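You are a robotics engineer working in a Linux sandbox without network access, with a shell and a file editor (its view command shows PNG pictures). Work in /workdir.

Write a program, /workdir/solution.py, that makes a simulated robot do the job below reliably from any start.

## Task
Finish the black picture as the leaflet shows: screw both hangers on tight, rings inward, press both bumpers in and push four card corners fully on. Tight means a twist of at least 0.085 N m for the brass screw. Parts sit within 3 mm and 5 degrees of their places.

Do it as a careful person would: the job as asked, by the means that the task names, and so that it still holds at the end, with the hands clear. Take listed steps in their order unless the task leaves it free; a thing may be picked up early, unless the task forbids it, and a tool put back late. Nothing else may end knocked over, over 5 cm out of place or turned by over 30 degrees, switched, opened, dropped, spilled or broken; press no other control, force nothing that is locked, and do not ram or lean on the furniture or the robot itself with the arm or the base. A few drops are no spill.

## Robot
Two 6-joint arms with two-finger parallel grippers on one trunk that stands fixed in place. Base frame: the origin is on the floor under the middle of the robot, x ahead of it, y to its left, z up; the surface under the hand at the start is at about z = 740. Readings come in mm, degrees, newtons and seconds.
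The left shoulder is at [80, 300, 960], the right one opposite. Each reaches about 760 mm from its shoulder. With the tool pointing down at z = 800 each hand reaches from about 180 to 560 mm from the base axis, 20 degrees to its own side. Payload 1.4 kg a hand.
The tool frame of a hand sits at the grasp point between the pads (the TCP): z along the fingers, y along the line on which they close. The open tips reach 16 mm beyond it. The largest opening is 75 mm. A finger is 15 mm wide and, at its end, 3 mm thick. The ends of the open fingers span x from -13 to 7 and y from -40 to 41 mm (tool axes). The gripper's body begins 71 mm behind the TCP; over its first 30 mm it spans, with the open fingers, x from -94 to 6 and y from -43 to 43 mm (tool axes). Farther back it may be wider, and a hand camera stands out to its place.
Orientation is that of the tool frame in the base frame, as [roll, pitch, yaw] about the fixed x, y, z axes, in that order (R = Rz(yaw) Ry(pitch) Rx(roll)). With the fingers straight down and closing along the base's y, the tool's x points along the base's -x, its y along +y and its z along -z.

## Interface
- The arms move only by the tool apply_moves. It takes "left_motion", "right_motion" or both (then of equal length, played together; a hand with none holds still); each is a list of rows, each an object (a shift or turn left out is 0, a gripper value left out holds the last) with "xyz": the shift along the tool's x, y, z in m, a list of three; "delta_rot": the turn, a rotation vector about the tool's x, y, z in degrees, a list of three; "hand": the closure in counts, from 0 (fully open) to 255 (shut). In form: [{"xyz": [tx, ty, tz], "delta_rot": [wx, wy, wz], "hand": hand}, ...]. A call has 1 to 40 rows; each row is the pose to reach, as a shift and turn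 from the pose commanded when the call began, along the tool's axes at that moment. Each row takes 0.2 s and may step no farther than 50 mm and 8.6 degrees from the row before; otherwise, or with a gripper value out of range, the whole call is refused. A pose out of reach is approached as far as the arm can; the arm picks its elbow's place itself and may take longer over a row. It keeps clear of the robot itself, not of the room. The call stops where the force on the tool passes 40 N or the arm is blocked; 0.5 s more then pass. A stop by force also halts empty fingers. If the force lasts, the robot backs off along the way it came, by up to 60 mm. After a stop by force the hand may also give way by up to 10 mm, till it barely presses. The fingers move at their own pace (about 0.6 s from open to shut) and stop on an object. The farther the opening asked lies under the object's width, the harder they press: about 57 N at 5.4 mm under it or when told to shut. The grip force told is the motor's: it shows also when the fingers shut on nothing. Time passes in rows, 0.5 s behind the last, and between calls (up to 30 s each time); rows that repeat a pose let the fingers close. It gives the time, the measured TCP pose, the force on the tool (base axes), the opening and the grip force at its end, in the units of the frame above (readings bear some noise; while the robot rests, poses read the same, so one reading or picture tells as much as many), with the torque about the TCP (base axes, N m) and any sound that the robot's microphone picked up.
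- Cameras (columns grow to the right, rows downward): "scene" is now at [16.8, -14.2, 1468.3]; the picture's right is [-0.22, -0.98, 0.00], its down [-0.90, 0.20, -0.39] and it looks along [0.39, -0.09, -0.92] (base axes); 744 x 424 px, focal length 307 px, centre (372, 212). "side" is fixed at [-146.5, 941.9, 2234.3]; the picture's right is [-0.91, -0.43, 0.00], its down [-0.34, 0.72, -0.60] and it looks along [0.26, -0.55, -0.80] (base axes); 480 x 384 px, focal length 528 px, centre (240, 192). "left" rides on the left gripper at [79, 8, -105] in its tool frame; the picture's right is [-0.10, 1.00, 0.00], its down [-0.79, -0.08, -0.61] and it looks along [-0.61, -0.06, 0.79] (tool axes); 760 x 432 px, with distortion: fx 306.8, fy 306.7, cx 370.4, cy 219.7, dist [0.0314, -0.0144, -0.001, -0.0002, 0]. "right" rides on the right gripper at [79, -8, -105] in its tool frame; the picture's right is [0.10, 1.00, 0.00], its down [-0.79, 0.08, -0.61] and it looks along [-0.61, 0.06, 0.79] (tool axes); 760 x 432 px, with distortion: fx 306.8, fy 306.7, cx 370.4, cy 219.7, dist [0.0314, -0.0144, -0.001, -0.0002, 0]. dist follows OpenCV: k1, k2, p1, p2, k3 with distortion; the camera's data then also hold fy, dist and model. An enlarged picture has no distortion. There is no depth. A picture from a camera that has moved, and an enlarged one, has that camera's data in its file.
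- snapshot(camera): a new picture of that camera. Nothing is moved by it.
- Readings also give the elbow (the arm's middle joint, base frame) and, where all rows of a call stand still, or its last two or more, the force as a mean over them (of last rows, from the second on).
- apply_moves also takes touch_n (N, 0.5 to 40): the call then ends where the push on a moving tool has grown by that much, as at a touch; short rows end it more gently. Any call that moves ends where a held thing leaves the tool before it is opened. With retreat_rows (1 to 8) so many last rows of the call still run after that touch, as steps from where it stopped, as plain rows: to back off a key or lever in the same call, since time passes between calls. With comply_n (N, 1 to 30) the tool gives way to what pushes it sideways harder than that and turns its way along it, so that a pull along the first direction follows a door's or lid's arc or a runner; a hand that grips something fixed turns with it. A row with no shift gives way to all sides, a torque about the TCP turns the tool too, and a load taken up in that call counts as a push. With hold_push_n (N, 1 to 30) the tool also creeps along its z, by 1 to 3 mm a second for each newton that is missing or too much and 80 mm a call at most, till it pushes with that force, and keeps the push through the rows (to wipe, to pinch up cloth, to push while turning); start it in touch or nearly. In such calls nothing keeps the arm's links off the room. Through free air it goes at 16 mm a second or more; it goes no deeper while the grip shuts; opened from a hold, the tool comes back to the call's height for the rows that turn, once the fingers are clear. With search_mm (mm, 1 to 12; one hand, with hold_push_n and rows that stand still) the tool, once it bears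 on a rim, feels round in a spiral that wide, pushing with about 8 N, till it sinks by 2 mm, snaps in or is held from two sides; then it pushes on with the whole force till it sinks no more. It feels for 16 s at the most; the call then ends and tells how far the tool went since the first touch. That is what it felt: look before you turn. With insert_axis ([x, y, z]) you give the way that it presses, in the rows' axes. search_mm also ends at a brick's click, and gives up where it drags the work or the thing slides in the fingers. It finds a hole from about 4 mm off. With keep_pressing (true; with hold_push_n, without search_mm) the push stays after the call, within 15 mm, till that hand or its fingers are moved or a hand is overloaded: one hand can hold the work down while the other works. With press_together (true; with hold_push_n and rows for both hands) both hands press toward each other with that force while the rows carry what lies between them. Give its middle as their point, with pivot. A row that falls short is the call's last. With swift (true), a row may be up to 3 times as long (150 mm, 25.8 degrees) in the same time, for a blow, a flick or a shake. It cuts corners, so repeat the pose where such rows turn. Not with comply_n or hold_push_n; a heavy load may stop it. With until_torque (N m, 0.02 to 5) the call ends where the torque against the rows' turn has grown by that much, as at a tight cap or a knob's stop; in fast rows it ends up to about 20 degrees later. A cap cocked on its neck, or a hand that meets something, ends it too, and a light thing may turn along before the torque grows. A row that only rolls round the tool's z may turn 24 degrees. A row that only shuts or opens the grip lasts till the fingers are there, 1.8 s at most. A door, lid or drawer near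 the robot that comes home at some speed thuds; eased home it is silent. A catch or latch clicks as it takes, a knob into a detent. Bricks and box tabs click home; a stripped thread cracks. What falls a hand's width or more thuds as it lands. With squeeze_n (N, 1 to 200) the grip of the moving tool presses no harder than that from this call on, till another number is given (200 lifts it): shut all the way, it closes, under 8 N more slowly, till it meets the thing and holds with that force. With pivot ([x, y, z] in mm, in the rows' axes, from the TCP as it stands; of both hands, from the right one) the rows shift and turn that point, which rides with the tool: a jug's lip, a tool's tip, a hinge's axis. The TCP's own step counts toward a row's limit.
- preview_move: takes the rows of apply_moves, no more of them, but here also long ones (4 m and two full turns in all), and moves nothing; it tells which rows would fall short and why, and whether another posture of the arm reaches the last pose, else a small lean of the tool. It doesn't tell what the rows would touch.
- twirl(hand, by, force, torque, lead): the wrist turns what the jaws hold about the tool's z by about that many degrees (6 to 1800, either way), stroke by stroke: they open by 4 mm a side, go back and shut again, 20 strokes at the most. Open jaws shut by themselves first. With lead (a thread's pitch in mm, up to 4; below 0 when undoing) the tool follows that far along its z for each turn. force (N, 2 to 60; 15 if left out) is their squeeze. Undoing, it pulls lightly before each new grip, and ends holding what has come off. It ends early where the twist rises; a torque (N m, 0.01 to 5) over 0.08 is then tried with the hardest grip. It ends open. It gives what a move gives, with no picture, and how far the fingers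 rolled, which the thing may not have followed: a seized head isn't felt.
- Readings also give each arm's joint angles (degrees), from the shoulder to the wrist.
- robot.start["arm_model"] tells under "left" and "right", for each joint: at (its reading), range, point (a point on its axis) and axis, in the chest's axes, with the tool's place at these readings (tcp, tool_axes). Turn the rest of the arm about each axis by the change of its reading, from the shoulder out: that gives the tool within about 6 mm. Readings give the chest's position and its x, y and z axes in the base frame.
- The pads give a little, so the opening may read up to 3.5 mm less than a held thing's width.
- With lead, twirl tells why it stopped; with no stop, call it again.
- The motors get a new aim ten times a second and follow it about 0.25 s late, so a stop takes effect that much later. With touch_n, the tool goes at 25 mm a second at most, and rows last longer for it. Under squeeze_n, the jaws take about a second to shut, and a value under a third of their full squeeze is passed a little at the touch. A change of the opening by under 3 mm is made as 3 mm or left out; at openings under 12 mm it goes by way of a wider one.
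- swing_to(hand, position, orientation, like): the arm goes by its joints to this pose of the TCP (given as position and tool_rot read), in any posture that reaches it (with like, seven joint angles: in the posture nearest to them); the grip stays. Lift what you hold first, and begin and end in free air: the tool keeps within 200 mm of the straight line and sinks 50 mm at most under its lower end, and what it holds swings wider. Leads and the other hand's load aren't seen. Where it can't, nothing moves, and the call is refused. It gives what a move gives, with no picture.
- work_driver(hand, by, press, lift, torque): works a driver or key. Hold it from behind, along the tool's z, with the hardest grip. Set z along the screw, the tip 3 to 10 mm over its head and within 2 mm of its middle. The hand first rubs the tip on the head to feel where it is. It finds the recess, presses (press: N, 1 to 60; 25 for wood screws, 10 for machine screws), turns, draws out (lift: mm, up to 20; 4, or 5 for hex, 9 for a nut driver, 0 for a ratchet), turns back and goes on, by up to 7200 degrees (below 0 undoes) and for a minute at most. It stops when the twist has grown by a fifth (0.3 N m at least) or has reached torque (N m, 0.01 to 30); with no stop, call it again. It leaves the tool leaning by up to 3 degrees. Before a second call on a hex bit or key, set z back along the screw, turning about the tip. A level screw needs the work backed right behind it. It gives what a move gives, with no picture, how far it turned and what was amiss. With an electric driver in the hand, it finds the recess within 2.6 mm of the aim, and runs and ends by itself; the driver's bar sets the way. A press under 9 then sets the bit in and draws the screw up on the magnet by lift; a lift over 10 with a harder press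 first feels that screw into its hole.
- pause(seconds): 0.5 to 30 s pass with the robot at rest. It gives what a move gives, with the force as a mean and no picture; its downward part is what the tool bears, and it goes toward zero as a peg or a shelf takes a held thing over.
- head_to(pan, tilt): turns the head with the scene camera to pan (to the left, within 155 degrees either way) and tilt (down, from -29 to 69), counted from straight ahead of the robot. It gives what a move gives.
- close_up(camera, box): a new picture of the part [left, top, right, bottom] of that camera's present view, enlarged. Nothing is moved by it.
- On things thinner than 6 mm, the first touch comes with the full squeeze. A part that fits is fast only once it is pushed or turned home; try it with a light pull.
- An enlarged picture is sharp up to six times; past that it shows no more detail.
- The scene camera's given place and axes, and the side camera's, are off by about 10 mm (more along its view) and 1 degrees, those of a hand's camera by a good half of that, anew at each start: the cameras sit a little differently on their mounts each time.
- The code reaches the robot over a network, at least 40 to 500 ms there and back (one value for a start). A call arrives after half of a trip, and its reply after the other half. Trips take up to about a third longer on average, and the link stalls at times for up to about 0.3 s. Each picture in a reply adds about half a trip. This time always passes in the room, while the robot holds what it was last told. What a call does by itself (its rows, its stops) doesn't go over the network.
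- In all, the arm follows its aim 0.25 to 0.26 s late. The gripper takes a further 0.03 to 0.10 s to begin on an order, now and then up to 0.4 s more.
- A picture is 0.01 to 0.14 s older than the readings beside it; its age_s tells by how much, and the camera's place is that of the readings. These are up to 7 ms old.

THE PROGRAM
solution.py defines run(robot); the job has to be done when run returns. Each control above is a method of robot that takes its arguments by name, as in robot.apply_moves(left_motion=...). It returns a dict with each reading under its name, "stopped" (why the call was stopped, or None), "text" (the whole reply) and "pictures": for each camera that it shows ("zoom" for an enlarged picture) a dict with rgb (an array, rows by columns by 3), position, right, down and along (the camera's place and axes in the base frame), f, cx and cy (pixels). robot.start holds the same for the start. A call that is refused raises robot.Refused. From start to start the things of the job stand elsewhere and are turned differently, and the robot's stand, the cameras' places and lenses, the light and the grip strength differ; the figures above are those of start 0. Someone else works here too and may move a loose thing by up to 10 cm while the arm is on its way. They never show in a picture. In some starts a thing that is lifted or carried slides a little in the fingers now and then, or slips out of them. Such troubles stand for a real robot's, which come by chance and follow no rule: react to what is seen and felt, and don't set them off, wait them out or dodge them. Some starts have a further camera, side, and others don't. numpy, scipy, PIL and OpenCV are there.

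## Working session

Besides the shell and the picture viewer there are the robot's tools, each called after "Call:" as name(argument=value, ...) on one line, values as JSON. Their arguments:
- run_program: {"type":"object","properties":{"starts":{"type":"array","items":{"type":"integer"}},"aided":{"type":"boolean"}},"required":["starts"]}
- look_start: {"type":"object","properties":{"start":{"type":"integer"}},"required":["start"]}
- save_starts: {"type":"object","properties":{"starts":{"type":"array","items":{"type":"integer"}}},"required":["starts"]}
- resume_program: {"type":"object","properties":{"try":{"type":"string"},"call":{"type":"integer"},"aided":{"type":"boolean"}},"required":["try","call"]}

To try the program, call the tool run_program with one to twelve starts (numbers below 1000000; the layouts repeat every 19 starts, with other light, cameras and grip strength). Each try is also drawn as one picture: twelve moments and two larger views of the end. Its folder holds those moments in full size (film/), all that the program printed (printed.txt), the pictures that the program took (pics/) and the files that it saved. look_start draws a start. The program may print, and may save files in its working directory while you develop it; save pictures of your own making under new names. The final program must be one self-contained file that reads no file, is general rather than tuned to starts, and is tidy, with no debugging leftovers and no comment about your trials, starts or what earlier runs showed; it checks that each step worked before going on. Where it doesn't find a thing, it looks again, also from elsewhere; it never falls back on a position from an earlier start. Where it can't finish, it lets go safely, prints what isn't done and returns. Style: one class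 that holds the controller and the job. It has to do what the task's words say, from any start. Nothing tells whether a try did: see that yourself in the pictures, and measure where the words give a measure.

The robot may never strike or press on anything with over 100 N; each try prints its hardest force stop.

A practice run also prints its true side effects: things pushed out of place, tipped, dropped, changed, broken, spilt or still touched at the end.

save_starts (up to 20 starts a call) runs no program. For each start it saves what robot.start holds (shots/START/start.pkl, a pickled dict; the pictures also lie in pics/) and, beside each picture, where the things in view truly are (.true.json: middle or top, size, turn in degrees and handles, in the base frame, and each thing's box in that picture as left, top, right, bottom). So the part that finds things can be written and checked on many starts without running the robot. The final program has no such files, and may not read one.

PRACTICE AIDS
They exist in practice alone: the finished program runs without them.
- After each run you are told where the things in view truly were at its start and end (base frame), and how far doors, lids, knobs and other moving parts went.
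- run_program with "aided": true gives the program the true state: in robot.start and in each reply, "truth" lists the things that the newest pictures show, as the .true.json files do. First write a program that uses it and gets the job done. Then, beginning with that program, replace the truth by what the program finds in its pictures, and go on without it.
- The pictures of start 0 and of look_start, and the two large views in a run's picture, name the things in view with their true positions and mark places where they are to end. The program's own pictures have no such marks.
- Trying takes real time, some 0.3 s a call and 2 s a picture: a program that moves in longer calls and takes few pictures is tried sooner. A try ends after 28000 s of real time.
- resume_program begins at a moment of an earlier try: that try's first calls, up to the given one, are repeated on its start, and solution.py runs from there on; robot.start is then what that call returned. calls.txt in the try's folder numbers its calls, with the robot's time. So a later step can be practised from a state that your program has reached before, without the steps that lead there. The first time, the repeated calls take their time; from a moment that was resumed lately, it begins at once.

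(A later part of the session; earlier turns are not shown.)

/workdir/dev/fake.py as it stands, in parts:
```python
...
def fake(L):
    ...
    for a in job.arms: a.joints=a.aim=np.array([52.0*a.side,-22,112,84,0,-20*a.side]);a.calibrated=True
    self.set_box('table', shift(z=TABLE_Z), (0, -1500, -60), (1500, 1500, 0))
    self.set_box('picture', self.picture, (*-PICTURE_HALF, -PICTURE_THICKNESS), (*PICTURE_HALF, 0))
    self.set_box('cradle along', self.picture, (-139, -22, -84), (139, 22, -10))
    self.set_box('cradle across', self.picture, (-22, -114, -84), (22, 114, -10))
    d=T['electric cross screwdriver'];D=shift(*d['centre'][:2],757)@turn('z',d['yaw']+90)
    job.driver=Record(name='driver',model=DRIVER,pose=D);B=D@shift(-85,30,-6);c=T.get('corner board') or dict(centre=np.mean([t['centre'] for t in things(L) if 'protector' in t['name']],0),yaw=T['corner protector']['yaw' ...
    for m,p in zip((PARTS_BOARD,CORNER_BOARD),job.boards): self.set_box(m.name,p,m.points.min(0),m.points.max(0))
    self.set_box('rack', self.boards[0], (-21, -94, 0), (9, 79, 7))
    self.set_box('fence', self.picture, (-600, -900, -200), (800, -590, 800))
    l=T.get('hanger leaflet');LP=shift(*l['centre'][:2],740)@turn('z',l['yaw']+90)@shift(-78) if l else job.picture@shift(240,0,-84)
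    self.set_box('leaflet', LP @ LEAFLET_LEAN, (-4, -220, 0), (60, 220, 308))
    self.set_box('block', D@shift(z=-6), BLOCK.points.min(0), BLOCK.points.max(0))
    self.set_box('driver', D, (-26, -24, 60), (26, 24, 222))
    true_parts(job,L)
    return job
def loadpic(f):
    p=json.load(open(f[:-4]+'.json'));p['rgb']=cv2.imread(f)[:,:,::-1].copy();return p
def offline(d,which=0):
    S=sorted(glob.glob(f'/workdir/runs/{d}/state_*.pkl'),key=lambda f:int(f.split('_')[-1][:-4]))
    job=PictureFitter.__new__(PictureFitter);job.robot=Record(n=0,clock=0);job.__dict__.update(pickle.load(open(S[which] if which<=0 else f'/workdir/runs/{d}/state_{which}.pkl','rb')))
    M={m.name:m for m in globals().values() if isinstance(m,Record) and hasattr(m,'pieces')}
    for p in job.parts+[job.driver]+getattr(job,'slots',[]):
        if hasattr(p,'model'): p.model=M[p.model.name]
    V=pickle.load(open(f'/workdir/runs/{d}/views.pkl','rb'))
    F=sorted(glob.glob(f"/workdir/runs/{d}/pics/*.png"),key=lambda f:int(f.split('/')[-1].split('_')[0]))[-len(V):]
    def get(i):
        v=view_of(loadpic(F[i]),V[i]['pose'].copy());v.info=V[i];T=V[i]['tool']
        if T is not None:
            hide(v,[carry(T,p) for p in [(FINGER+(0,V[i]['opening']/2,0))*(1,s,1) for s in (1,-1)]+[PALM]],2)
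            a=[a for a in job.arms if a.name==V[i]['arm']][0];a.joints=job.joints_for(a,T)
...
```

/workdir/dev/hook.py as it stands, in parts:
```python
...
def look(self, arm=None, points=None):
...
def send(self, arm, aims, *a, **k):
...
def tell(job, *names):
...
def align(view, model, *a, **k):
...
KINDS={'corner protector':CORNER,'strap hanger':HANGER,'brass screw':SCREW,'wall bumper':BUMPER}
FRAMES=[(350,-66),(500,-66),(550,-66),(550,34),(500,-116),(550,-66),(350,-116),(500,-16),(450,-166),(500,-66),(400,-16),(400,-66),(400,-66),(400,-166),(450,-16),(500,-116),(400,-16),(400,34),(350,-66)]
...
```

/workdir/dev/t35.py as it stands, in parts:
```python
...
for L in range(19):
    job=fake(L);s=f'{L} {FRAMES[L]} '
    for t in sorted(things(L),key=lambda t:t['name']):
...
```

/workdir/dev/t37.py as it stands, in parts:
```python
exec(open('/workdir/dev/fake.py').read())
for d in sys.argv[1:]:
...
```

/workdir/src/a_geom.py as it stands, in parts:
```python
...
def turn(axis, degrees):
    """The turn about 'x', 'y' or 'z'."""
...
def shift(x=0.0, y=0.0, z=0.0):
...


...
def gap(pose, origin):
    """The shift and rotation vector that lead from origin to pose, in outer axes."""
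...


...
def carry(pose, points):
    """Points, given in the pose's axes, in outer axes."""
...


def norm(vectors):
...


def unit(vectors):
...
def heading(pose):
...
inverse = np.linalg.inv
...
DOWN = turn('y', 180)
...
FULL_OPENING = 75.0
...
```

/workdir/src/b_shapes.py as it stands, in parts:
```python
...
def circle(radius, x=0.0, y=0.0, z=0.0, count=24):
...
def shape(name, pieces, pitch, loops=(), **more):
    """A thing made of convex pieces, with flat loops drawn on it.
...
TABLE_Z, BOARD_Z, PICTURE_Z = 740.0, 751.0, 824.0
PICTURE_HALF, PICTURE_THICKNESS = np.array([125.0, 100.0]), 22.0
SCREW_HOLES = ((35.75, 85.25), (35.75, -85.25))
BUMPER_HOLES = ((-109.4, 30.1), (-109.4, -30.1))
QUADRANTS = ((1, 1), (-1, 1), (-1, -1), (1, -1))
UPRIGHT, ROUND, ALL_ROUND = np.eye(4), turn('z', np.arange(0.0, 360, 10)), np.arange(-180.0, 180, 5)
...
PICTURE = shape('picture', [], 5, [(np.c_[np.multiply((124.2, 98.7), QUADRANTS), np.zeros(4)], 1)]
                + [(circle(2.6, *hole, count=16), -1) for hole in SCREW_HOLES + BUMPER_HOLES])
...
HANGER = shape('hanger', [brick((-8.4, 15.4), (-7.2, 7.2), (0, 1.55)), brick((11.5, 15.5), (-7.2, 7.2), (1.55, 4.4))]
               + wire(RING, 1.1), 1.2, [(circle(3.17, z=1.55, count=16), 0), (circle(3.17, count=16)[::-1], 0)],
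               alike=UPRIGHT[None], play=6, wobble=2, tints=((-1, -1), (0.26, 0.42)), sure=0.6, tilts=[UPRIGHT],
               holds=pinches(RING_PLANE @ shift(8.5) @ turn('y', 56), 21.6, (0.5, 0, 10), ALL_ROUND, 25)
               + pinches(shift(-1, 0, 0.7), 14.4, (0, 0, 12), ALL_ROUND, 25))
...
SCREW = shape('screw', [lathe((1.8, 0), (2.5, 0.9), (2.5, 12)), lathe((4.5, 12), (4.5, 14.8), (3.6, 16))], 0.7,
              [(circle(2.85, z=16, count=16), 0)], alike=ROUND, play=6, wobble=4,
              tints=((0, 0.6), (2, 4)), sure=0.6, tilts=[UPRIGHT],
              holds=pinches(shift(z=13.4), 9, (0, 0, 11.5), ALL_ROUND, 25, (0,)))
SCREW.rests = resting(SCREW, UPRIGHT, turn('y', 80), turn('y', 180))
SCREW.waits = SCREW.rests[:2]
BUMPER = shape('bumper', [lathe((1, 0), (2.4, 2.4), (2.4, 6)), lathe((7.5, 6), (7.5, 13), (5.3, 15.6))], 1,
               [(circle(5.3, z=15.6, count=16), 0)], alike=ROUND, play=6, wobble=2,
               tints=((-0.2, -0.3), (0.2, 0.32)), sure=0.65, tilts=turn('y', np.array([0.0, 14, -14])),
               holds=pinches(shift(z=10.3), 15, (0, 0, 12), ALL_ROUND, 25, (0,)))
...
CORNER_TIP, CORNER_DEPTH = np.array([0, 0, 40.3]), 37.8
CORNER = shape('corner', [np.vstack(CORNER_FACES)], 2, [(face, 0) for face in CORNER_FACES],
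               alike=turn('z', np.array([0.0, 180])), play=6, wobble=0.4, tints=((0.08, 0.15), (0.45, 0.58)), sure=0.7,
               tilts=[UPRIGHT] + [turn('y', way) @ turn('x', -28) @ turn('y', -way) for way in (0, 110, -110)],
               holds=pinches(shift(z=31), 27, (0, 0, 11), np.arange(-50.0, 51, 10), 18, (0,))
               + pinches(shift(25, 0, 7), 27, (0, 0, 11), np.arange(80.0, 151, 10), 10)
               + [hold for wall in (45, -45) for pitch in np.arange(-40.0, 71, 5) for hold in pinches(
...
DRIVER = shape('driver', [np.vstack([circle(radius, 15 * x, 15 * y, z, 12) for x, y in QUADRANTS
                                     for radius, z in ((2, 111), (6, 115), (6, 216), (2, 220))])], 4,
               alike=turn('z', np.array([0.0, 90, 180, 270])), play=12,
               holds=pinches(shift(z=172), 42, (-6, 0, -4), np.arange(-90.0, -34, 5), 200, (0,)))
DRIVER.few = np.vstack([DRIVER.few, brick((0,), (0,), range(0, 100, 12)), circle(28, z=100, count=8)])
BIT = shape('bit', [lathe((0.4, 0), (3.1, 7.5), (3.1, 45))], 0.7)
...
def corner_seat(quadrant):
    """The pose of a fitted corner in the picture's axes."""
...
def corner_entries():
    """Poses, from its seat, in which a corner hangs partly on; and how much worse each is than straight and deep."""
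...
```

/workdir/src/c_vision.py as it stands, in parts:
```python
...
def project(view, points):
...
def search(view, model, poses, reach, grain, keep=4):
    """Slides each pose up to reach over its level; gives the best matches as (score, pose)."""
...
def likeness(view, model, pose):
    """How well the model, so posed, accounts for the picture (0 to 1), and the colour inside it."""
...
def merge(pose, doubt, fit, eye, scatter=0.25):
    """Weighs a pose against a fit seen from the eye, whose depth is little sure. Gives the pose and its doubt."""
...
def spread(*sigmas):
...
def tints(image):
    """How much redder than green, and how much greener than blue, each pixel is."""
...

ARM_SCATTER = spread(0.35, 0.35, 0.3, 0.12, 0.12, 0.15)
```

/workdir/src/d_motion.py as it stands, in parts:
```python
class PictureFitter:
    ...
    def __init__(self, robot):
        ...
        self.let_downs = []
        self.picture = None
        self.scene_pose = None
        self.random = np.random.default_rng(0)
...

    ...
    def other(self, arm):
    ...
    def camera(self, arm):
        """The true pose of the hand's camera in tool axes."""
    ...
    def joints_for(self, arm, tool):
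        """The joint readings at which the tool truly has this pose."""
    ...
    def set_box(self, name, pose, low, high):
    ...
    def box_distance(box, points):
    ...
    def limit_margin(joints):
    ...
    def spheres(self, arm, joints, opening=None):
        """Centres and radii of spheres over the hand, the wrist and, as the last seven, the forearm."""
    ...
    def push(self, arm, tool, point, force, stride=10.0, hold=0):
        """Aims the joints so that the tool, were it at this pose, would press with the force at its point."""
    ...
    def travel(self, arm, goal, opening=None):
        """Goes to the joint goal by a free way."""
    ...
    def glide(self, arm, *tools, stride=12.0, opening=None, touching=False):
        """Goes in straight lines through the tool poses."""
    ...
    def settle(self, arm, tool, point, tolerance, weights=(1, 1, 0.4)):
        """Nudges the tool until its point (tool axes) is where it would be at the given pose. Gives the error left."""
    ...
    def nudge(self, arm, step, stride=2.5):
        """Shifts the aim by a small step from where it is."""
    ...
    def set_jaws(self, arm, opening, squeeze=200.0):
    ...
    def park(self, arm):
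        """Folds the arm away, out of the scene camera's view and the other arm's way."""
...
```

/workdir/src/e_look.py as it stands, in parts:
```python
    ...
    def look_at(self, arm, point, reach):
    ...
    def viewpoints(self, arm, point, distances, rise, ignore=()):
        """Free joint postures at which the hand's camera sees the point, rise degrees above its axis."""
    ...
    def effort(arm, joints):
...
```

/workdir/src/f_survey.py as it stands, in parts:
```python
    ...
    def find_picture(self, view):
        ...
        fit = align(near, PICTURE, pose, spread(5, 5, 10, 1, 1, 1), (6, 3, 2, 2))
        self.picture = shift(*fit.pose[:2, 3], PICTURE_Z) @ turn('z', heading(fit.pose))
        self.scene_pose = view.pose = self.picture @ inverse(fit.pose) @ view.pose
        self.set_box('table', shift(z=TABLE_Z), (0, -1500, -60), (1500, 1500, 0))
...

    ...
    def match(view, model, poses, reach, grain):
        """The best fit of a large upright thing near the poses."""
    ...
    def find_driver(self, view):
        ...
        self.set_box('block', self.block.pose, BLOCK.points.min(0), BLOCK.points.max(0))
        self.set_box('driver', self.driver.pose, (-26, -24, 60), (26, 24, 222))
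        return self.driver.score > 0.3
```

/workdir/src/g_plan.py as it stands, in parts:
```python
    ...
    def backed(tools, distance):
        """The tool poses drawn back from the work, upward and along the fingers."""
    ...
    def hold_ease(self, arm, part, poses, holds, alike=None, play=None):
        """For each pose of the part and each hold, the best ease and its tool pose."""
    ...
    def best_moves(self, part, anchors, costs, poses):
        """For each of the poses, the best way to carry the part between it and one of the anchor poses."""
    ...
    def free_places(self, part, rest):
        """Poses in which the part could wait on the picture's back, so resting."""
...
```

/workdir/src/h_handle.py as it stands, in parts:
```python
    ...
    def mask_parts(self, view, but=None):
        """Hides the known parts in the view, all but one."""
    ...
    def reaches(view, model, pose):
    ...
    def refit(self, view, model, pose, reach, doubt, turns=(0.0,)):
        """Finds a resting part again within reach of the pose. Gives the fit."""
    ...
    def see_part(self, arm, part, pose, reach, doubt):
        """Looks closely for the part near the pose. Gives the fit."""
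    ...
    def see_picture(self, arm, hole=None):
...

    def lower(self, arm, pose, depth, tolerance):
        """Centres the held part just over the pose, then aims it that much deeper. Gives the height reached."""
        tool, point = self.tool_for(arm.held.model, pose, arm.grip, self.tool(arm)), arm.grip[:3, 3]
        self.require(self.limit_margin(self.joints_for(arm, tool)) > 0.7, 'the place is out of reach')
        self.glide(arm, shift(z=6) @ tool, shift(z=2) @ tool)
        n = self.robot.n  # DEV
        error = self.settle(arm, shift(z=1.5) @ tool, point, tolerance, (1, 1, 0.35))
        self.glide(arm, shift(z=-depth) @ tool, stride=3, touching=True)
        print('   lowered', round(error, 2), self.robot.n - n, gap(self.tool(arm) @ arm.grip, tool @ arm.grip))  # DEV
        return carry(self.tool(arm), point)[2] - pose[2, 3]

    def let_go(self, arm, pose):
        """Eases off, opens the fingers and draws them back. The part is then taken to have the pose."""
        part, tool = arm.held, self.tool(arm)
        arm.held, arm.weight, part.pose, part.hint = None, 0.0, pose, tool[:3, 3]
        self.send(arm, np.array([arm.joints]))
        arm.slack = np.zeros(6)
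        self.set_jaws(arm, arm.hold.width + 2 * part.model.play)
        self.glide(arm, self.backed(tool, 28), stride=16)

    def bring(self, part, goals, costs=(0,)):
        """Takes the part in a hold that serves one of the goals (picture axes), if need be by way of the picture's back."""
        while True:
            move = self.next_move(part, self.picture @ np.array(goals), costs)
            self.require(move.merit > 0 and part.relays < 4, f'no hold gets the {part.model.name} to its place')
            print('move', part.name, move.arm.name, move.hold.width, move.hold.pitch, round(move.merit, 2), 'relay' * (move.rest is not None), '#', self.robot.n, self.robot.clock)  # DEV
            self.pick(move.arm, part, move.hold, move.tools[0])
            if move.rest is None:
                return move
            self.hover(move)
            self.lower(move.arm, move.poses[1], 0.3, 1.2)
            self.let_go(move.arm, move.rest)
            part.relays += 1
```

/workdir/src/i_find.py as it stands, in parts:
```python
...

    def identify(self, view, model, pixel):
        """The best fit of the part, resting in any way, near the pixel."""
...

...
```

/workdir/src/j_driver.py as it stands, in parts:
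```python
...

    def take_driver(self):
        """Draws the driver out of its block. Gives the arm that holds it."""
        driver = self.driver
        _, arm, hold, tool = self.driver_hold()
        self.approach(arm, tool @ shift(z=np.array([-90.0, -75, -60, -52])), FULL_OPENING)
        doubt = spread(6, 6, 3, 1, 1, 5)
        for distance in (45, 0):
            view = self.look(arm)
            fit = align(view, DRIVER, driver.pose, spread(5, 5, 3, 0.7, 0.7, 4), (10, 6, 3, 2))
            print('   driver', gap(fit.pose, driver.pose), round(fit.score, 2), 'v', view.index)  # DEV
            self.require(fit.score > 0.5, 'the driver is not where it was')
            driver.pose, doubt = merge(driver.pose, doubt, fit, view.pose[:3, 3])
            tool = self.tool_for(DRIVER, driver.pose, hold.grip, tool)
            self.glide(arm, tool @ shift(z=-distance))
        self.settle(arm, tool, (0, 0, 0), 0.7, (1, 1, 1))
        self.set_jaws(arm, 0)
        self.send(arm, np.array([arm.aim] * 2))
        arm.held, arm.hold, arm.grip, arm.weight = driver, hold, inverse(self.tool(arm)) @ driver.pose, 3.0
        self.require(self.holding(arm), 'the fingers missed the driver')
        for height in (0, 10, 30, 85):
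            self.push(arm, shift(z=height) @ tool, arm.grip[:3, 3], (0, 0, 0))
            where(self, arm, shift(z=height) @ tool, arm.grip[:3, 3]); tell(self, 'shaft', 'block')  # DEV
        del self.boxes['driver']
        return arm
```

```bash
cd /workdir && cat > sub.py <<'E'
def sub(f,a,b,n=1):
    import glob
    f=glob.glob(f'/workdir/src/{f}_*.py')[0] if len(f)==1 else f
    s=open(f).read();assert a in s,(f,a);open(f,'w').write(s.replace(a,b,n))
def put(f,name,text):
    """replace method/function by name"""
    import glob,re
    f=glob.glob(f'/workdir/src/{f}_*.py')[0];L=open(f).read().split('\n')
    i=[k for k,l in enumerate(L) if re.match(r'\s*def '+name+r'\(',l)][0];ind=len(L[i])-len(L[i].lstrip())
    j=i+1
    while j<len(L) and (not L[j].strip() or len(L[j])-len(L[j].lstrip())>ind): j+=1
    while not L[j-1].strip(): j-=1
    if L[i-1].strip().startswith('@'): i-=1
    L[i:j+(not text)]=text.strip('\n').split('\n') if text else []
    open(f,'w').write('\n'.join(L))
E
python3 - <<'E'
exec(open('/workdir/sub.py').read())
sub('b',"turn('y', 80), turn('y', 180))","turn('y', 80), turn('y', 180), turn('y', 13))")
put('i','identify','''
    def identify(self, view, model, pixel, guess=None):
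        """The best fit of the part near the pixel, posed like the guess or resting in any way."""
        best, cases = Record(score=0.0), [] if guess is None else [(guess[None], 0.02)]
        for (rank, rest), place in itertools.product(enumerate(model.rests), self.footings(view, pixel, model)):
            yaws = np.arange(0.0, 360 / len(model.alike) if abs(rest[2, 2]) > 0.99 else 360, 12 if model.radius > 15 else 20)
            cases.append((place @ turn('z', yaws) @ rest, 0.08 if rank and model.alike is ROUND else 0))
        for poses, handicap in cases:
            for rough, start in search(view, model, poses, 0.8 * model.radius if guess is None else 17, model.pitch / 2, 2):
                if rough < max(0.25, 0.6 * best.score):
                    continue
                fit = align(view, model, start, spread(2, 2, 0.3 if guess is None else 1.5, 2, 2, 6), self.reaches(view, model, start))
                agreement, colour = likeness(view, model, fit.pose)
                fit.model, fit.score = model, 0.35 * fit.score * fit.seen + 0.65 * agreement - handicap
                fit.score -= 2 * norm(np.clip(tints(colour), *model.tints) - tints(colour))
                if model is BUMPER and abs(start[2, 2]) > 0.95:
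                    fit.score += handicap - 0.35 * (self.shows_stem(view, fit.pose) != (start[2, 2] < 0))
                best = max(best, fit, key=lambda fit: fit.score)
        return best
''')
put('g','next_move','''
    def set_downs(self, part, places):
        """Moves that leave the part at one of the places, each with the place's index."""
        model = part.model
        for tilt, height in itertools.product(model.tilts, (0, 5) if model is HANGER else (0,)):
            drops = places @ shift(*model.middle) @ tilt @ shift(*-model.middle)
            drops = shift(z=PICTURE_Z + height - carry(drops, model.points)[..., 2].min(1)) @ drops
            for index, move in enumerate(self.best_moves(part, [part.pose], [0], drops)):
                if move.merit > 0:
                    move.rest, move.grace = places[index], 1 if np.allclose(tilt, UPRIGHT) and not height else 0.8
                    yield index, move

    def next_move(self, part, goals, costs):
        """The move that takes the part to one of the goal poses or, where no hold serves both, toward it."""
        direct = self.best_moves(part, goals, costs, [part.pose])[0]
        if direct.merit > 0:
            direct.poses, direct.tools, direct.rest = direct.poses[::-1], direct.tools[::-1], None
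        if direct.merit > (0.45 if part.relays < 2 else 0):
            return direct
        choices = [(direct.merit + 0.3 * np.sign(direct.merit), direct)]
        waits = [places for places in (self.free_places(part, rest) for rest in part.model.waits) if len(places)]
        for places in waits:
            onward = np.array([move.merit for move in self.best_moves(part, goals, costs, places)])
            best = np.argsort(-onward)[:min(30, (onward > 0).sum())]
            choices += [(min(move.merit, onward[best[index]]) * move.grace, move)
                        for index, move in (self.set_downs(part, places[best]) if len(best) else ())]
        for places in waits if max(choice[0] for choice in choices) < 0.3 else ():
            nearest = np.argsort(norm(carry(inverse(self.picture) @ places, part.model.middle) - (-50, 0, 0)))[:18]
            choices += [(0.25 * move.merit * move.grace, move) for _, move in self.set_downs(part, places[nearest])]
        return max(choices, key=lambda choice: choice[0])[1]
''')
put('h','pick','''
    def lose(self, part):
        """Forgets where the part is, and gives up the step."""
        part.hint, part.pose = carry(part.pose, part.model.middle), None
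        self.require(False, f'the {part.model.name} is not where it was')

    def close_in(self, move, part):
        """Takes the open fingers round the part, placing it anew from three views on the way.

        Gives the tool's pose, or None where the part turns out to lie otherwise than the move was planned for.
        """
        arm, hold, tool, model = move.arm, move.hold, move.tools[0], part.model
        opening = hold.width + 2 * model.play
        self.approach(arm, [tool @ shift(-25, 0, -70), shift(z=45) @ self.backed(tool, 25),
                            self.backed(tool, 45), self.backed(tool, 25)], max(opening, 40))
        view = self.mask_parts(self.look_at(arm, carry(part.pose, model.middle), model.radius + 14), part)
        fit = self.identify(view, model, project(view, carry(part.pose, model.middle)), part.pose)
        print('   first', part.name, gap(fit.pose, part.pose) if fit.score else '', round(fit.score, 2), 'v', view.index)  # DEV
        if fit.score < 0.42:
            self.let_downs.append(carry(part.pose, model.middle))
            self.lose(part)
        part.pose, doubt = merge(fit.pose, spread(6, 6, 2, 1.5, 1.5, 10), fit, view.pose[:3, 3], 0.1)
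        for distance, reach in ((12, 4), (0, 2)):
            tool = self.tool_for(model, part.pose, hold.grip, tool)
            if distance and self.ease(arm, tool[None], opening, (part.name,))[0] < 0.6 * move.merit - 0.15:
                return None
            self.require(self.limit_margin(self.joints_for(arm, tool)) > 0.7, f'the {model.name} is out of reach')
            self.glide(arm, self.backed(tool, 2 * distance + 3), self.backed(tool, distance), stride=8 + distance, opening=opening)
            fit = self.see_part(arm, part, part.pose, reach, spread(4, 4, 2, 1.5, 1.5, 8))
            if fit.score < (0.45 if distance else 0.3):
                self.lose(part)
            part.pose, doubt = merge(part.pose, doubt + spread(0.2, 0.2, 0.2, 0.1, 0.1, 0.1), fit, fit.eye, 0.1)
        return self.tool_for(model, part.pose, hold.grip, tool)

    def pinch(self, arm, part, hold, tool):
        """Shuts the fingers on the part, with the tool at this pose."""
        n = self.robot.n  # DEV
        error = self.settle(arm, tool, (0, 0, 11), 0.8, (1, 0.7, 1))
        self.require(error < 2, f'the fingers do not get to the {part.model.name}')
        self.set_jaws(arm, 0, hold.squeeze)
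        arm.held, arm.hold, arm.source = part, hold, tool
        arm.grip = inverse(self.tool(arm)) @ tool @ hold.grip
        arm.grip = shift(y=-carry(arm.grip @ inverse(hold.grip), (0, 0, 10))[1]) @ arm.grip
        print('   pinch', round(error, 2), self.robot.n - n, 'w', arm.opening, gap(arm.grip, hold.grip))  # DEV
        self.require(self.holding(arm), f'the fingers missed the {part.model.name}')
''')
put('h','hover','''
    def hover(self, move):
        """Carries the part to just over where the move puts it."""
        arm = move.arm
        tool = self.tool_for(arm.held.model, move.poses[1], arm.grip, move.tools[1])
        self.approach(arm, [self.backed(tool, 25), self.backed(tool, 35), self.backed(move.tools[1], 25)])
        self.see_held(arm)

    def tool_with(self, arm, pose):
        """The tool pose that has the held part at this pose."""
        tool = self.tool_for(arm.held.model, pose, arm.grip, self.tool(arm))
        self.require(self.limit_margin(self.joints_for(arm, tool)) > 0.7, 'the place is out of reach')
        return tool
''')
put('h','lower','''
    def lower(self, arm, pose, depth, tolerance):
        """Centres the held part just over the pose, then aims it that much deeper. Gives the height reached."""
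        tool, point = self.tool_with(arm, pose), arm.grip[:3, 3]
        self.glide(arm, shift(z=4) @ tool, shift(z=2) @ tool)
        n = self.robot.n  # DEV
        error = self.settle(arm, shift(z=1.8) @ tool, point, tolerance, (1, 1, 0.35))
        self.nudge(arm, (0, 0, pose[2, 3] - depth - carry(self.tool(arm), point)[2]))
        print('   lowered', round(error, 2), self.robot.n - n, gap(self.tool(arm) @ arm.grip, tool @ arm.grip))  # DEV
        return carry(self.tool(arm), point)[2] - pose[2, 3]
''')
put('h','let_go','''
    def let_go(self, arm, pose):
        """Opens the fingers and draws them back. The part is then taken to have the pose."""
        part, tool = arm.held, self.tool(arm)
        arm.held, arm.weight, part.pose, part.hint = None, 0.0, pose, tool[:3, 3]
        self.set_jaws(arm, arm.hold.width + 2 * part.model.play)
        self.glide(arm, self.backed(tool, 28), stride=16)
''')
put('h','bring','''
    def bring(self, part, goals, costs=(0,)):
        """Takes the part in a hold that serves one of the goals (picture axes), if need be by way of the picture's back."""
        part.relays = 0
        for _ in range(7):
            move = self.choose_move(part, self.picture @ np.array(goals), costs)
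            arm = move.arm
            print('move', part.name, arm.name, move.hold.width, move.hold.pitch, round(move.merit, 2), 'relay' * (move.rest is not None), '#', self.robot.n, self.robot.clock)  # DEV
            tool = self.close_in(move, part)
            if tool is None:
                continue
            self.pinch(arm, part, move.hold, tool)
            self.glide(arm, shift(z=5) @ tool, self.backed(tool, 25))
            self.see_held(arm)
            if move.rest is None:
                return move
            self.hover(move)
            self.lower(arm, move.poses[1], 0.3, 1.5)
            self.let_go(arm, move.rest)
            part.relays += 1
        self.require(False, f'the {part.model.name} does not come to lie as needed')

    def choose_move(self, part, goals, costs):
        """The next move for the part; where there is none, a loose one of its kind takes its place."""
        for twin in [part] + [twin for twin in self.parts if twin.model is part.model and twin is not part]:
            if twin.pose is not None and (twin is part or not self.sits(twin, 25, 45)):
                part.pose, twin.pose, part.hint, twin.hint = twin.pose, part.pose, twin.hint, part.hint
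                move = self.next_move(part, goals, costs)
                if move.merit > 0:
                    return move
        self.require(False, f'no {part.model.name} is found that a hand can take to its place')
''')
put('j','take_driver','''
    def take_driver(self):
        """Draws the driver out of its block. Gives the arm that holds it."""
        driver = self.driver
        _, arm, hold, tool = self.driver_hold()
        self.approach(arm, tool @ shift(z=np.array([-90.0, -75, -60, -52])), FULL_OPENING)
        doubt, seen = spread(6, 6, 3, 1, 1, 5), driver.pose
        for distance in (45, 0):
            view = self.look(arm)
            fit = align(view, DRIVER, seen, spread(5, 5, 3, 0.7, 0.7, 4), (10, 6, 3, 2))
            print('   driver', gap(fit.pose, seen), round(fit.score, 2), 'v', view.index, hold.pitch)  # DEV
            self.require(fit.score > 0.5, 'the driver is not where it was')
            seen, doubt = merge(seen, doubt, fit, view.pose[:3, 3])
            tool = self.tool_for(DRIVER, seen, hold.grip, tool)
            self.glide(arm, tool @ shift(z=-distance))
        self.settle(arm, tool, (0, 0, 0), 0.8, (1, 1, 1))
        self.set_jaws(arm, 0)
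        self.send(arm, np.array([arm.aim] * 2))
        arm.held, arm.hold, arm.grip, arm.source = driver, hold, inverse(self.tool(arm)) @ seen, seen
        self.require(self.holding(arm), 'the fingers missed the driver')
        arm.weight = 3.0
        del self.boxes['driver']
        for height in (10, 40, 85):
            self.push(arm, shift(z=height) @ tool, arm.grip[:3, 3], (0, 0, 0))
        return arm

    def stow_driver(self, arm):
        """Puts the driver back into the hole in its block."""
        tool, tip = arm.source @ inverse(arm.grip), arm.grip[:3, 3]
        self.approach(arm, shift(z=np.array([85.0, 95, 78])) @ tool)
        for miss in np.vstack([np.zeros(3), circle(5, count=6), circle(9, count=10)]):
            over = shift(*miss) @ tool
            self.glide(arm, shift(z=72) @ over)
            self.settle(arm, shift(z=70) @ over, tip, 1.2)
            self.glide(arm, shift(z=52) @ over, stride=6, touching=True)
            where(self, arm, tool, tip, 'stow'); tell(self, 'shaft')  # DEV
            if carry(self.tool(arm), tip)[2] < arm.source[2, 3] + 57:
                break
        else:
            self.glide(arm, shift(z=80) @ over)
            self.require(False, "the hole in the driver's block is not found")
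        self.glide(arm, shift(z=25) @ over, shift(z=-1) @ over, stride=10, touching=True)
        where(self, arm, tool, tip, 'stow'); tell(self, 'shaft')  # DEV
        arm.held, arm.weight = None, 0.0
        self.push(arm, self.tool(arm), tip, (0, 0, 0))
        self.set_jaws(arm, FULL_OPENING)
        self.glide(arm, self.tool(arm) @ shift(z=-55), stride=16)
        self.set_box('driver', self.driver.pose, *DRIVER.room)

    def tip_error(self, arm, screw):
        """By how much the bit's tip truly lies farther from the screw than reckoned, seen from two sides."""
        watcher, head, bit = self.other(arm), carry(screw.pose, (0, 0, 16)), self.tool(arm) @ arm.grip
        sights, firmness, pull = [], np.eye(3) / 2.5**2, np.zeros(3)
        for looker in (None, watcher, watcher, watcher):
            if len(sights) == 2 or (looker and not self.watch(watcher, bit, head, sights)):
                break
            view = self.look_at(looker, head + (0, 0, 8), 28)
            start = shift(*np.linalg.solve(firmness, pull)) @ bit
            fits = [self.refit(view, model, pose, 6, spread(3, 3, 3, 0.7, 0.7, 1)) for model, pose in ((BIT, start), (SCREW, screw.pose))]
            sight = unit(head - view.pose[:3, 3])
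            across = np.eye(3) - np.outer(sight, sight)
            error = across @ (fits[0].pose - bit - fits[1].pose + screw.pose)[:3, 3]
            print('   tip', error, 'screw', across @ (fits[1].pose - screw.pose)[:3, 3], 'sight', sight, [round(float(f.score), 2) for f in fits], 'v', view.index)  # DEV
            if min(fit.score for fit in fits) > 0.5:
                sights.append(sight)
                firmness, pull = firmness + across / 0.3**2, pull + error / 0.3**2
        self.require(sights, 'the screw and the bit are not seen')
        return np.linalg.solve(firmness, pull)

    def watch(self, arm, bit, point, sights):
        """Takes the hand's camera to where it sees the point under the bit, across the earlier lines of sight."""
        self.set_box('bit', bit, (-30, -30, 0), (30, 30, 230))
        joints, cameras = self.viewpoints(arm, point, (230.0, 280.0, 330.0, 400.0), 22, ('bit',))
        lines = np.linspace(point, cameras[:, :3, 3], 12, axis=1)
        centres, radii = self.spheres(self.other(arm), self.other(arm).joints)
        clear = (norm(lines[:, :, None] - centres) - radii).min((1, 2), initial=99) > 12
        ways = point - cameras[:, :3, 3]
        merit = (-norm(ways) / 500 - self.effort(arm, joints) / 400 + 0.3 * self.random.random(len(ways))
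                 - 2 * ((unit(ways) @ np.reshape(sights or [(0, 0, 1)], (-1, 3)).T)**2).max(1))
        arrived = any(self.travel(arm, goal, FULL_OPENING) for goal in joints[clear][np.argsort(-merit[clear])[:3]])
        del self.boxes['bit']
        return arrived

    def drive(self, arm, screw):
        """Sets the bit in the screw and presses till the driver's clutch clicks."""
        head, tip = self.picture @ shift(*screw.seat[:2, 3], 16 + (inverse(self.picture) @ screw.pose)[2, 3]), arm.grip[:3, 3]
        ease, tools = self.hold_ease(arm, self.driver, [head], [Record(grip=arm.grip, width=42)], ROUND, 0)
        tool = tools[0, 0]
        self.approach(arm, shift(z=np.array([14.0, 25, 35])) @ tool)
        self.glide(arm, shift(z=9) @ tool)
        tool = shift(*-self.tip_error(arm, screw)) @ tool
        self.glide(arm, shift(z=3) @ tool)
        self.settle(arm, shift(z=2) @ tool, tip, 0.5, (1, 1, 0.3))
        where(self, arm, tool, tip, 'over'); truth(self, 'shaft', 'brass')  # DEV
        self.nudge(arm, (0, 0, -6))
        force, depth = 9, 3.0
        for _ in range(24):
            self.push(arm, shift(z=0.15 * force - depth - 1.5) @ tool, tip, (0, 0, -force), hold=7)
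            before, depth = depth, (carry(tool, tip) - carry(self.tool(arm), tip))[2]
            where(self, arm, tool, tip, force); truth(self, 'shaft')  # DEV
            screw.tight = 'click' in self.reply['text']
            if screw.tight or not self.holding(arm):
                break
            force = min(force + 2 * (depth - before < 0.5), 17)
        self.push(arm, shift(z=2 - depth) @ tool, tip, (0, 0, 0))
        self.glide(arm, shift(z=18) @ tool)
        truth(self, 'brass', 'hanger')  # DEV
        self.require(screw.tight, 'the driver did not click')
        screw.pose = self.picture @ screw.seat @ shift(z=-SCREW_TRAVEL)

''')
sub('b',"DRIVER.few = ","DRIVER.room = (-26, -24, 60), (26, 24, 222)\nDRIVER.few = ")
sub('b',"QUADRANTS = ","SCREW_TRAVEL = 9.45\nQUADRANTS = ")
sub('f',"self.set_box('driver', self.driver.pose, (-26, -24, 60), (26, 24, 222))","self.set_box('driver', self.driver.pose, *DRIVER.room)")
sub('f',"""        self.set_box('table', shift(z=TABLE_Z), (0, -1500, -60), (1500, 1500, 0))
        self.set_box('picture', self.picture, (*-PICTURE_HALF, -PICTURE_THICKNESS), (*PICTURE_HALF, 0))
        self.set_box('cradle along', self.picture, (-139, -22, -84), (139, 22, -10))
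        self.set_box('cradle across', self.picture, (-22, -114, -84), (22, 114, -10))
        return fit.score > 0.6
""","""        self.set_box('table', shift(z=TABLE_Z), (0, -1500, -60), (1500, 1500, 0))
        return fit.score > 0.6

    def place_picture(self, pose):
        \"\"\"Notes where the picture is; what is on it has gone with it.\"\"\"
        pose = shift(*pose[:2, 3], PICTURE_Z) @ turn('z', heading(pose))
        for part in self.parts:
            if part.pose is not None and self.box_distance(self.boxes['picture'], part.pose[:3, 3]) < 20:
                part.pose = pose @ inverse(self.picture) @ part.pose
        self.picture = pose
        self.set_box('picture', pose, (*-PICTURE_HALF, -PICTURE_THICKNESS), (*PICTURE_HALF, 0))
        self.set_box('cradle along', pose, (-139, -22, -84), (139, 22, -10))
        self.set_box('cradle across', pose, (-22, -114, -84), (22, 114, -10))

    def track_picture(self, reach):
        \"\"\"Finds the picture again, within reach of where it was. Tells whether it was seen.\"\"\"
        view = self.mask_room(self.look(None, carry(self.picture, (1.1 + reach / 100) * PICTURE.points)))
        starts = [self.picture]
        if reach > 10:
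            starts += [pose for _, pose in search(view, PICTURE, self.picture @ turn('z', np.arange(-40.0, 41, 2)), reach, 2.0)]
        else:
            self.mask_parts(view)
        fit = max((align(view, PICTURE, start, spread(4, 4, 0.02, 0.02, 0.02, 2), (10, 6, 3, 2)) for start in starts),
                  key=lambda fit: fit.score)
        print('   track', gap(fit.pose, self.picture), round(fit.score, 2), round(fit.seen, 2), 'v', view.index)  # DEV
        if fit.score > 0.5 and fit.seen > 0.25:
            self.place_picture(fit.pose)
        return fit.score > 0.5
""")
sub('f',"        self.picture = shift(*fit.pose[:2, 3], PICTURE_Z) @ turn('z', heading(fit.pose))\n","        self.place_picture(fit.pose)\n")
sub('d',"ARM_SCATTER = ","ON_LEVEL = spread(2, 2, 0.1, 0.3, 0.3, 5)\nARM_SCATTER = ")
open('/workdir/src/k_job.py','w').write('''    # ------------------------------------------------------------ the steps of the job

    def offset(self, part):
        """The shift and turn of the part from its seat, in the picture's axes."""
        gaps = gap(inverse(self.picture) @ part.pose @ part.model.alike, part.seat)
        return gaps[norm(gaps[:, 3:]).argmin()] * (1, 1, 1, 1, 1, part.model.alike is not ROUND)

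    def sits(self, part, distance, angle):
        return part.pose is not None and norm(self.offset(part)[:3]) < distance and norm(self.offset(part)[3:]) < angle

    def measure(self, arm, part, picture, reach=4, doubt=ON_LEVEL):
        """Places a part on the picture anew; picture is the picture's pose as this arm finds it."""
        fit = self.see_part(arm, part, picture @ inverse(self.picture) @ part.pose, reach, doubt)
        if fit.score < 0.45:
            self.lose(part)
        part.pose = self.picture @ inverse(picture) @ fit.pose
        print('   OFFSET', part.name, self.offset(part)); true_offset(self, part)  # DEV

    def lay_hanger(self, hanger):
        move = self.bring(hanger, [hanger.seat])
        arm = move.arm
        self.hover(move)
        picture = self.see_picture(arm, hanger.seat[:2, 3])
        sight = (picture @ hanger.seat - self.tool(arm) @ self.camera(arm))[:3, 3]
        height = self.lower(arm, picture @ hanger.seat, 1.8, 0.8)
        picture = shift(*sight / sight[2] * np.clip(height, -1.5, 1.5) / 2) @ picture
        tool = shift(z=height / 2 - 0.2) @ self.tool_with(arm, picture @ hanger.seat)
        n = self.robot.n  # DEV
        error = self.settle(arm, tool, arm.grip[:3, 3], 0.4, (1, 1, 0.2))
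        print('   slid', round(error, 2), self.robot.n - n); true_offset(self, hanger)  # DEV
        self.let_go(arm, self.picture @ hanger.seat)
        self.measure(arm, hanger, picture)

    def stir(self, arm, radius):
        """Takes the aim once round a small circle, so that a tip that bears on a rim slips in."""
        tool = self.tool(arm)
        ring = self.joints_for(arm, shift(*circle(radius, count=6).T) @ tool) - self.joints_for(arm, tool)
        self.send(arm, arm.aim + np.vstack([ring, ring[0], np.zeros(6)]))

    def stand_screw(self, screw, hanger):
        """Stands the screw in its hole, through the hanger."""
        move = self.bring(screw, [screw.seat])
        arm = move.arm
        self.hover(move)
        picture, eyelet = self.see_picture(arm), inverse(self.picture) @ hanger.pose
        self.measure(arm, hanger, picture)
        drift = (hanger.pose - self.picture @ eyelet)[:3, 3]
        self.require(norm(drift) < 2.5, 'the hanger has moved')
        picture, hanger.pose = shift(*0.8 * drift) @ picture, shift(*-0.8 * drift) @ hanger.pose
        for _ in range(4):
            self.lower(arm, picture @ shift(*screw.seat[:2, 3] + 0.6 * self.offset(hanger)[:2], 1.5), 4.5, 0.4)
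            true_offset(self, screw)  # DEV
            self.stir(arm, 1.5)
            self.see_held(arm)
            screw.pose = self.picture @ inverse(picture) @ self.tool(arm) @ arm.grip
            sight = unit((self.tool(arm) @ (arm.grip - self.camera(arm)))[:3, 3])
            miss = self.picture[:3, :3] @ self.offset(screw)[:3]
            print('   tried', miss, norm(np.cross(miss, sight))); true_offset(self, screw)  # DEV
            if miss[2] < 1.8 and norm(np.cross(miss, sight)) < 1.3:
                break
            self.glide(arm, shift(z=12) @ self.tool(arm))
            self.measure(arm, hanger, picture)
        self.let_go(arm, self.picture @ screw.seat)
        self.measure(arm, hanger, picture)
        self.measure(arm, screw, picture, 4, spread(1, 1, 0.1, 4, 4, 1))

    def square_hanger(self, hanger):
        """Turns the hanger straight on its screw by pinching its ring where that should be."""
        move = self.best_moves(hanger, [self.picture @ hanger.seat], [0], [self.picture @ hanger.seat])[0]
        self.require(move.merit > 0, "the hanger's ring is out of reach")
        arm, tool = move.arm, move.tools[0]
        print('square', hanger.name, arm.name, move.hold.width, move.hold.pitch, round(move.merit, 2), '#', self.robot.n, self.robot.clock)  # DEV
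        self.approach(arm, [self.backed(tool, 25), self.backed(tool, 35)], 40)
        picture, before = self.see_picture(arm), hanger.pose
        self.measure(arm, hanger, picture)
        drift = (hanger.pose - before)[:3, 3]
        picture = shift(*0.7 * drift) @ picture
        turned = picture @ hanger.seat @ turn('z', self.offset(hanger)[5]) @ inverse(move.hold.grip)
        tool = picture @ hanger.seat @ inverse(move.hold.grip)
        self.glide(arm, self.backed(turned, 22), self.backed(turned, 2), tool, opening=34)
        self.settle(arm, tool, (0, 0, 10), 0.4, (0.4, 1, 0.4))
        self.set_jaws(arm, 0, 8)
        true_offset(self, hanger)  # DEV
        self.set_jaws(arm, 34)
        self.glide(arm, self.backed(tool, 25), stride=16)
        hanger.pose = self.picture @ hanger.seat
        self.measure(arm, hanger, picture)

    def mount_hanger(self, screw):
        """Gets the hanger straight on its place with the screw standing in it."""
        hanger = screw.hanger
        for _ in range(6):
            if self.sits(screw, 2.5, 20) and self.sits(hanger, 2.5, 180):
                if self.sits(hanger, 2.5, 2.5):
                    return
                self.square_hanger(hanger)
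            elif self.sits(hanger, 1.3, 15):
                self.stand_screw(screw, hanger)
            else:
                self.lay_hanger(hanger)
        self.require(False, 'the hanger does not stay in place')

    def tighten(self, screw):
        holders = [arm for arm in self.arms if arm.held is self.driver]
        self.drive(holders[0] if holders else self.take_driver(), screw)

    def best_tool(self, tools, costs, ignore=()):
        """The arm and the index of the way, a row of tool poses, that suits shut fingers best."""
        eases = [self.ease(arm, tools.reshape(-1, 4, 4), 0, ignore).reshape(tools.shape[:2]).min(1) for arm in self.arms]
        side, index = np.unravel_index(np.argmax(np.array(eases) * (1 - costs)), np.shape(eases))
        self.require(eases[side][index] > 0, 'the fingers cannot get there')
        return self.arms[side], index

    def plug_bumper(self, bumper):
        """Puts the bumper's stem into its hole."""
        move = self.bring(bumper, [shift(z=2) @ bumper.seat])
        arm = move.arm
        self.hover(move)
        picture = self.see_picture(arm, bumper.seat[:2, 3])
        for miss in np.vstack([np.zeros((2, 3)), circle(1.8, count=5)]):
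            if self.lower(arm, picture @ shift(*miss[:2], 6) @ bumper.seat, 5.5, 0.6) < -2:
                self.let_go(arm, self.picture @ shift(z=2) @ bumper.seat)
                return
            self.see_held(arm)
        self.require(False, "the bumper's stem does not go in")

    def fit_bumper(self, bumper):
        """Plugs the bumper in and presses it with the fingertips till it snaps."""
        if not self.sits(bumper, 4.5, 20):
            self.plug_bumper(bumper)
        yaw, pitch = (grid.ravel() for grid in np.meshgrid(np.arange(0.0, 360, 15), np.arange(-30.0, 31, 6)))
        tip, top = np.array([0, 0, 15.0]), bumper.seat @ shift(z=15.6)
        stances = turn('z', yaw) @ DOWN @ turn('y', pitch) @ shift(*-tip)
        ways = self.picture @ top @ shift(z=np.array([0.0, 25])) @ stances[:, None]
        efforts = np.min([self.effort(arm, self.joints_for(arm, ways[:, 1])) for arm in self.arms], 0)
        arm, index = self.best_tool(ways, np.abs(pitch) / 60 + efforts / 1000, (bumper.name,))
        print('press', bumper.name, arm.name, yaw[index], pitch[index], '#', self.robot.n, self.robot.clock)  # DEV
        self.approach(arm, [ways[index, 1]], 0)
        picture = self.see_picture(arm)
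        self.measure(arm, bumper, picture, 4, spread(1, 1, 1, 3, 3, 1))
        tool = picture @ top @ stances[index]
        self.glide(arm, shift(z=5) @ tool)
        self.settle(arm, shift(z=4) @ tool, tip, 0.9)
        heard = ''
        for force in (8, 16, 22, 27, 31):
            ran = self.push(arm, shift(z=1) @ tool, tip, (0, 0, -force), 4, 1)
            heard += self.reply['text']
            where(self, arm, tool, tip, force); true_offset(self, bumper)  # DEV
            if 'snap' in heard or not ran:
                break
        self.push(arm, shift(z=2) @ tool, tip, (0, 0, 0))
        self.glide(arm, shift(z=25) @ tool)
        bumper.pose = self.picture @ bumper.seat
        self.measure(arm, bumper, picture, 4, spread(0.3, 0.3, 2, 2, 2, 1))
        self.require('snap' in heard or self.sits(bumper, 0.9, 5), 'the bumper did not snap in')

    def hang_corner(self, corner):
        """Slips the corner partly on: its upper lip first, then the lower one."""
        entries, costs = corner_entries()
        move = self.bring(corner, corner.seat @ entries, costs)
        arm, entry = move.arm, inverse(self.picture) @ move.poses[1]
        depth = carry(inverse(entry) @ corner.seat, (0, 0, CORNER_DEPTH))[2]

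        def stage(picture, reach, height, tilt):
            pose = picture @ entry @ shift(0, 11.5 + height, depth - reach) @ turn('x', -tilt) @ shift(y=-11.5)
            return self.tool_for(CORNER, pose, arm.grip, move.tools[1])

        tilt = max((11, 8, 5, 2), key=lambda tilt: min(3, self.limit_margin(self.joints_for(arm, stage(self.picture, -6, 6, tilt)))))
        self.approach(arm, [stage(self.picture, -10, 14, tilt), stage(self.picture, -6, 8, tilt), stage(self.picture, -6, 8, 0)])
        self.see_held(arm)
        picture = self.see_picture(arm)
        lip = carry(inverse(stage(picture, depth, 0, 0)) @ picture @ entry, (0, 11.5, 0))
        self.glide(arm, stage(picture, -4, 3, tilt), stage(picture, 0.25 * tilt, 2.5, tilt), stride=6)
        self.settle(arm, stage(picture, 0.3 * tilt, 2.5, tilt), lip, 0.9, (1, 1, 1))
        self.glide(arm, stage(picture, 0.3 * tilt, -2, tilt), stride=3, touching=True)
        self.glide(arm, stage(picture, 6, -2, tilt / 2), stage(picture, 11, -1.2, tilt / 5), stride=2, touching=True)
        where(self, arm, stage(picture, 11, -1.2, tilt / 5), lip, f'tilt {tilt} depth {depth:.0f}'); true_offset(self, corner)  # DEV
        self.glide(arm, stage(picture, depth, 0, 0), stride=3, touching=True)
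        where(self, arm, stage(picture, depth, 0, 0), lip); true_offset(self, corner)  # DEV
        self.see_held(arm)
        hung = self.picture @ inverse(picture) @ self.tool(arm) @ arm.grip
        if carry(inverse(hung) @ self.picture @ corner.seat, (0, 0, CORNER_DEPTH))[2] < 11:
            self.glide(arm, stage(picture, -8, 0, 0), stage(picture, -8, 12, 0))
            self.require(False, 'the corner does not go on')
        self.let_go(arm, hung)

    def push_corner(self, corner):
        """Pushes the corner home by its tip, with the back of a finger."""
        yaw, lean, pitch, side = (grid.ravel() for grid in np.meshgrid(
            np.arange(-36.0, 37, 12), (4.0, 15, 26), np.arange(-75.0, 76, 15), (1, -1)))
        pads = np.c_[np.zeros(len(side)), 2.3 * side, np.full(len(side), 12.5)]
        stances = (turn('y', yaw) @ turn('x', 90 + lean) @ turn('z', 90 + 90 * side) @ turn('y', pitch) @ shift(*-pads.T))
        home = corner.seat @ shift(*CORNER_TIP)

        def stops():
            start = carry(inverse(self.picture @ home) @ corner.pose, CORNER_TIP) * (1, 0, 1)
            return shift(*np.array([start + (0, 32, 8), start + (0, 0, 7), start * 0.5, (0, 0, 0)]).T)

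        costs = np.abs(yaw) / 120 + np.abs(lean - 15) / 80 + np.abs(pitch) / 400 + 0.1 * corner.setbacks * self.random.random(len(yaw))
        ways = self.picture @ home @ stops() @ stances[:, None]
        arm, index = self.best_tool(shift(*(self.picture @ home)[:3, 2] * 3) @ ways, costs, (corner.name,))
        print('push', corner.name, arm.name, yaw[index], lean[index], pitch[index], '#', self.robot.n, self.robot.clock)  # DEV
        self.approach(arm, [shift(z=15) @ ways[index, 0], ways[index, 0]], 0)
        picture = self.see_picture(arm)
        self.measure(arm, corner, picture, 10, spread(4, 4, 1, 2, 2, 8))
        way = picture @ home @ stops() @ stances[index]
        self.glide(arm, *way[:2])
        self.glide(arm, *way[2:], stride=3, touching=True)
        where(self, arm, way[-1], pads[index]); true_offset(self, corner)  # DEV
        for force in (2.5, 5):
            self.push(arm, way[-1], pads[index], -force * (picture @ home)[:3, 2], 3)
            where(self, arm, way[-1], pads[index], force); true_offset(self, corner)  # DEV
        self.glide(arm, picture @ home @ shift(z=8) @ stances[index], shift(z=15) @ way[0])
        corner.pose = self.picture @ corner.seat
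        self.measure(arm, corner, self.see_picture(arm), 8, spread(4, 4, 0.3, 1, 1, 8))

    def fit_corner(self, corner):
        for _ in range(5):
            if self.sits(corner, 1.8, 3):
                return
            self.track_picture(5)
            if self.sits(corner, 38, 40) and abs(self.offset(corner)[2]) < 8:
                self.push_corner(corner)
            else:
                self.hang_corner(corner)
        self.require(False, 'the corner does not go home')

    # ------------------------------------------------------------ the whole job

    def recover(self):
        """After a step went wrong: puts down what is held, clears the view and finds things again."""
        for arm in self.arms:
            if arm.held and not self.holding(arm):
                arm.held.pose, arm.held.hint, arm.held, arm.weight = None, self.tool(arm)[:3, 3], None, 0.0
                self.set_jaws(arm, arm.hold.width + 12)
            if arm.held is self.driver:
                self.stow_driver(arm)
            elif arm.held:
                self.approach(arm, [self.backed(arm.source, 25), self.backed(arm.source, 40)])
                self.glide(arm, shift(z=1) @ arm.source, stride=6, touching=True)
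                self.let_go(arm, None)
        for arm in self.arms:
            if not self.park(arm):
                self.glide(arm, self.backed(self.tool(arm), 30))
                self.park(arm)
        self.track_picture(5) or self.track_picture(120)
        lost = [part for part in self.parts if part.pose is None]
        for group in ([part for part in lost if (part.model is CORNER) == large] for large in (False, True)):
            if group:
                self.scan(group, by_hand=True)

    def attempt(self, step, part, tries=5):
        """Does the step, over again if it goes wrong. Tells whether it worked."""
        for _ in range(tries):
            try:
                if self.upset or part.pose is None:
                    self.recover()
                self.upset = False
                print('STEP', step.__name__, part.name, '#', self.robot.n, self.robot.clock)  # DEV
                step(part)
                return True
            except (RuntimeError, self.robot.Refused) as trouble:
                print(f'{part.name}: {trouble}')
                self.upset = True
                part.setbacks += 1
        return False

    def list_parts(self):
        """The parts that the leaflet asks for, each with its seat in the picture's axes."""
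        seats = [(HANGER, shift(*hole) @ turn('z', -90 * np.sign(hole[1]))) for hole in SCREW_HOLES]
        seats += [(SCREW, shift(*hole, -1)) for hole in SCREW_HOLES] + [(BUMPER, shift(*hole, -6)) for hole in BUMPER_HOLES]
        seats += [(CORNER, corner_seat(quadrant)) for quadrant in sorted(QUADRANTS, reverse=True)]
        for model, seat in seats:
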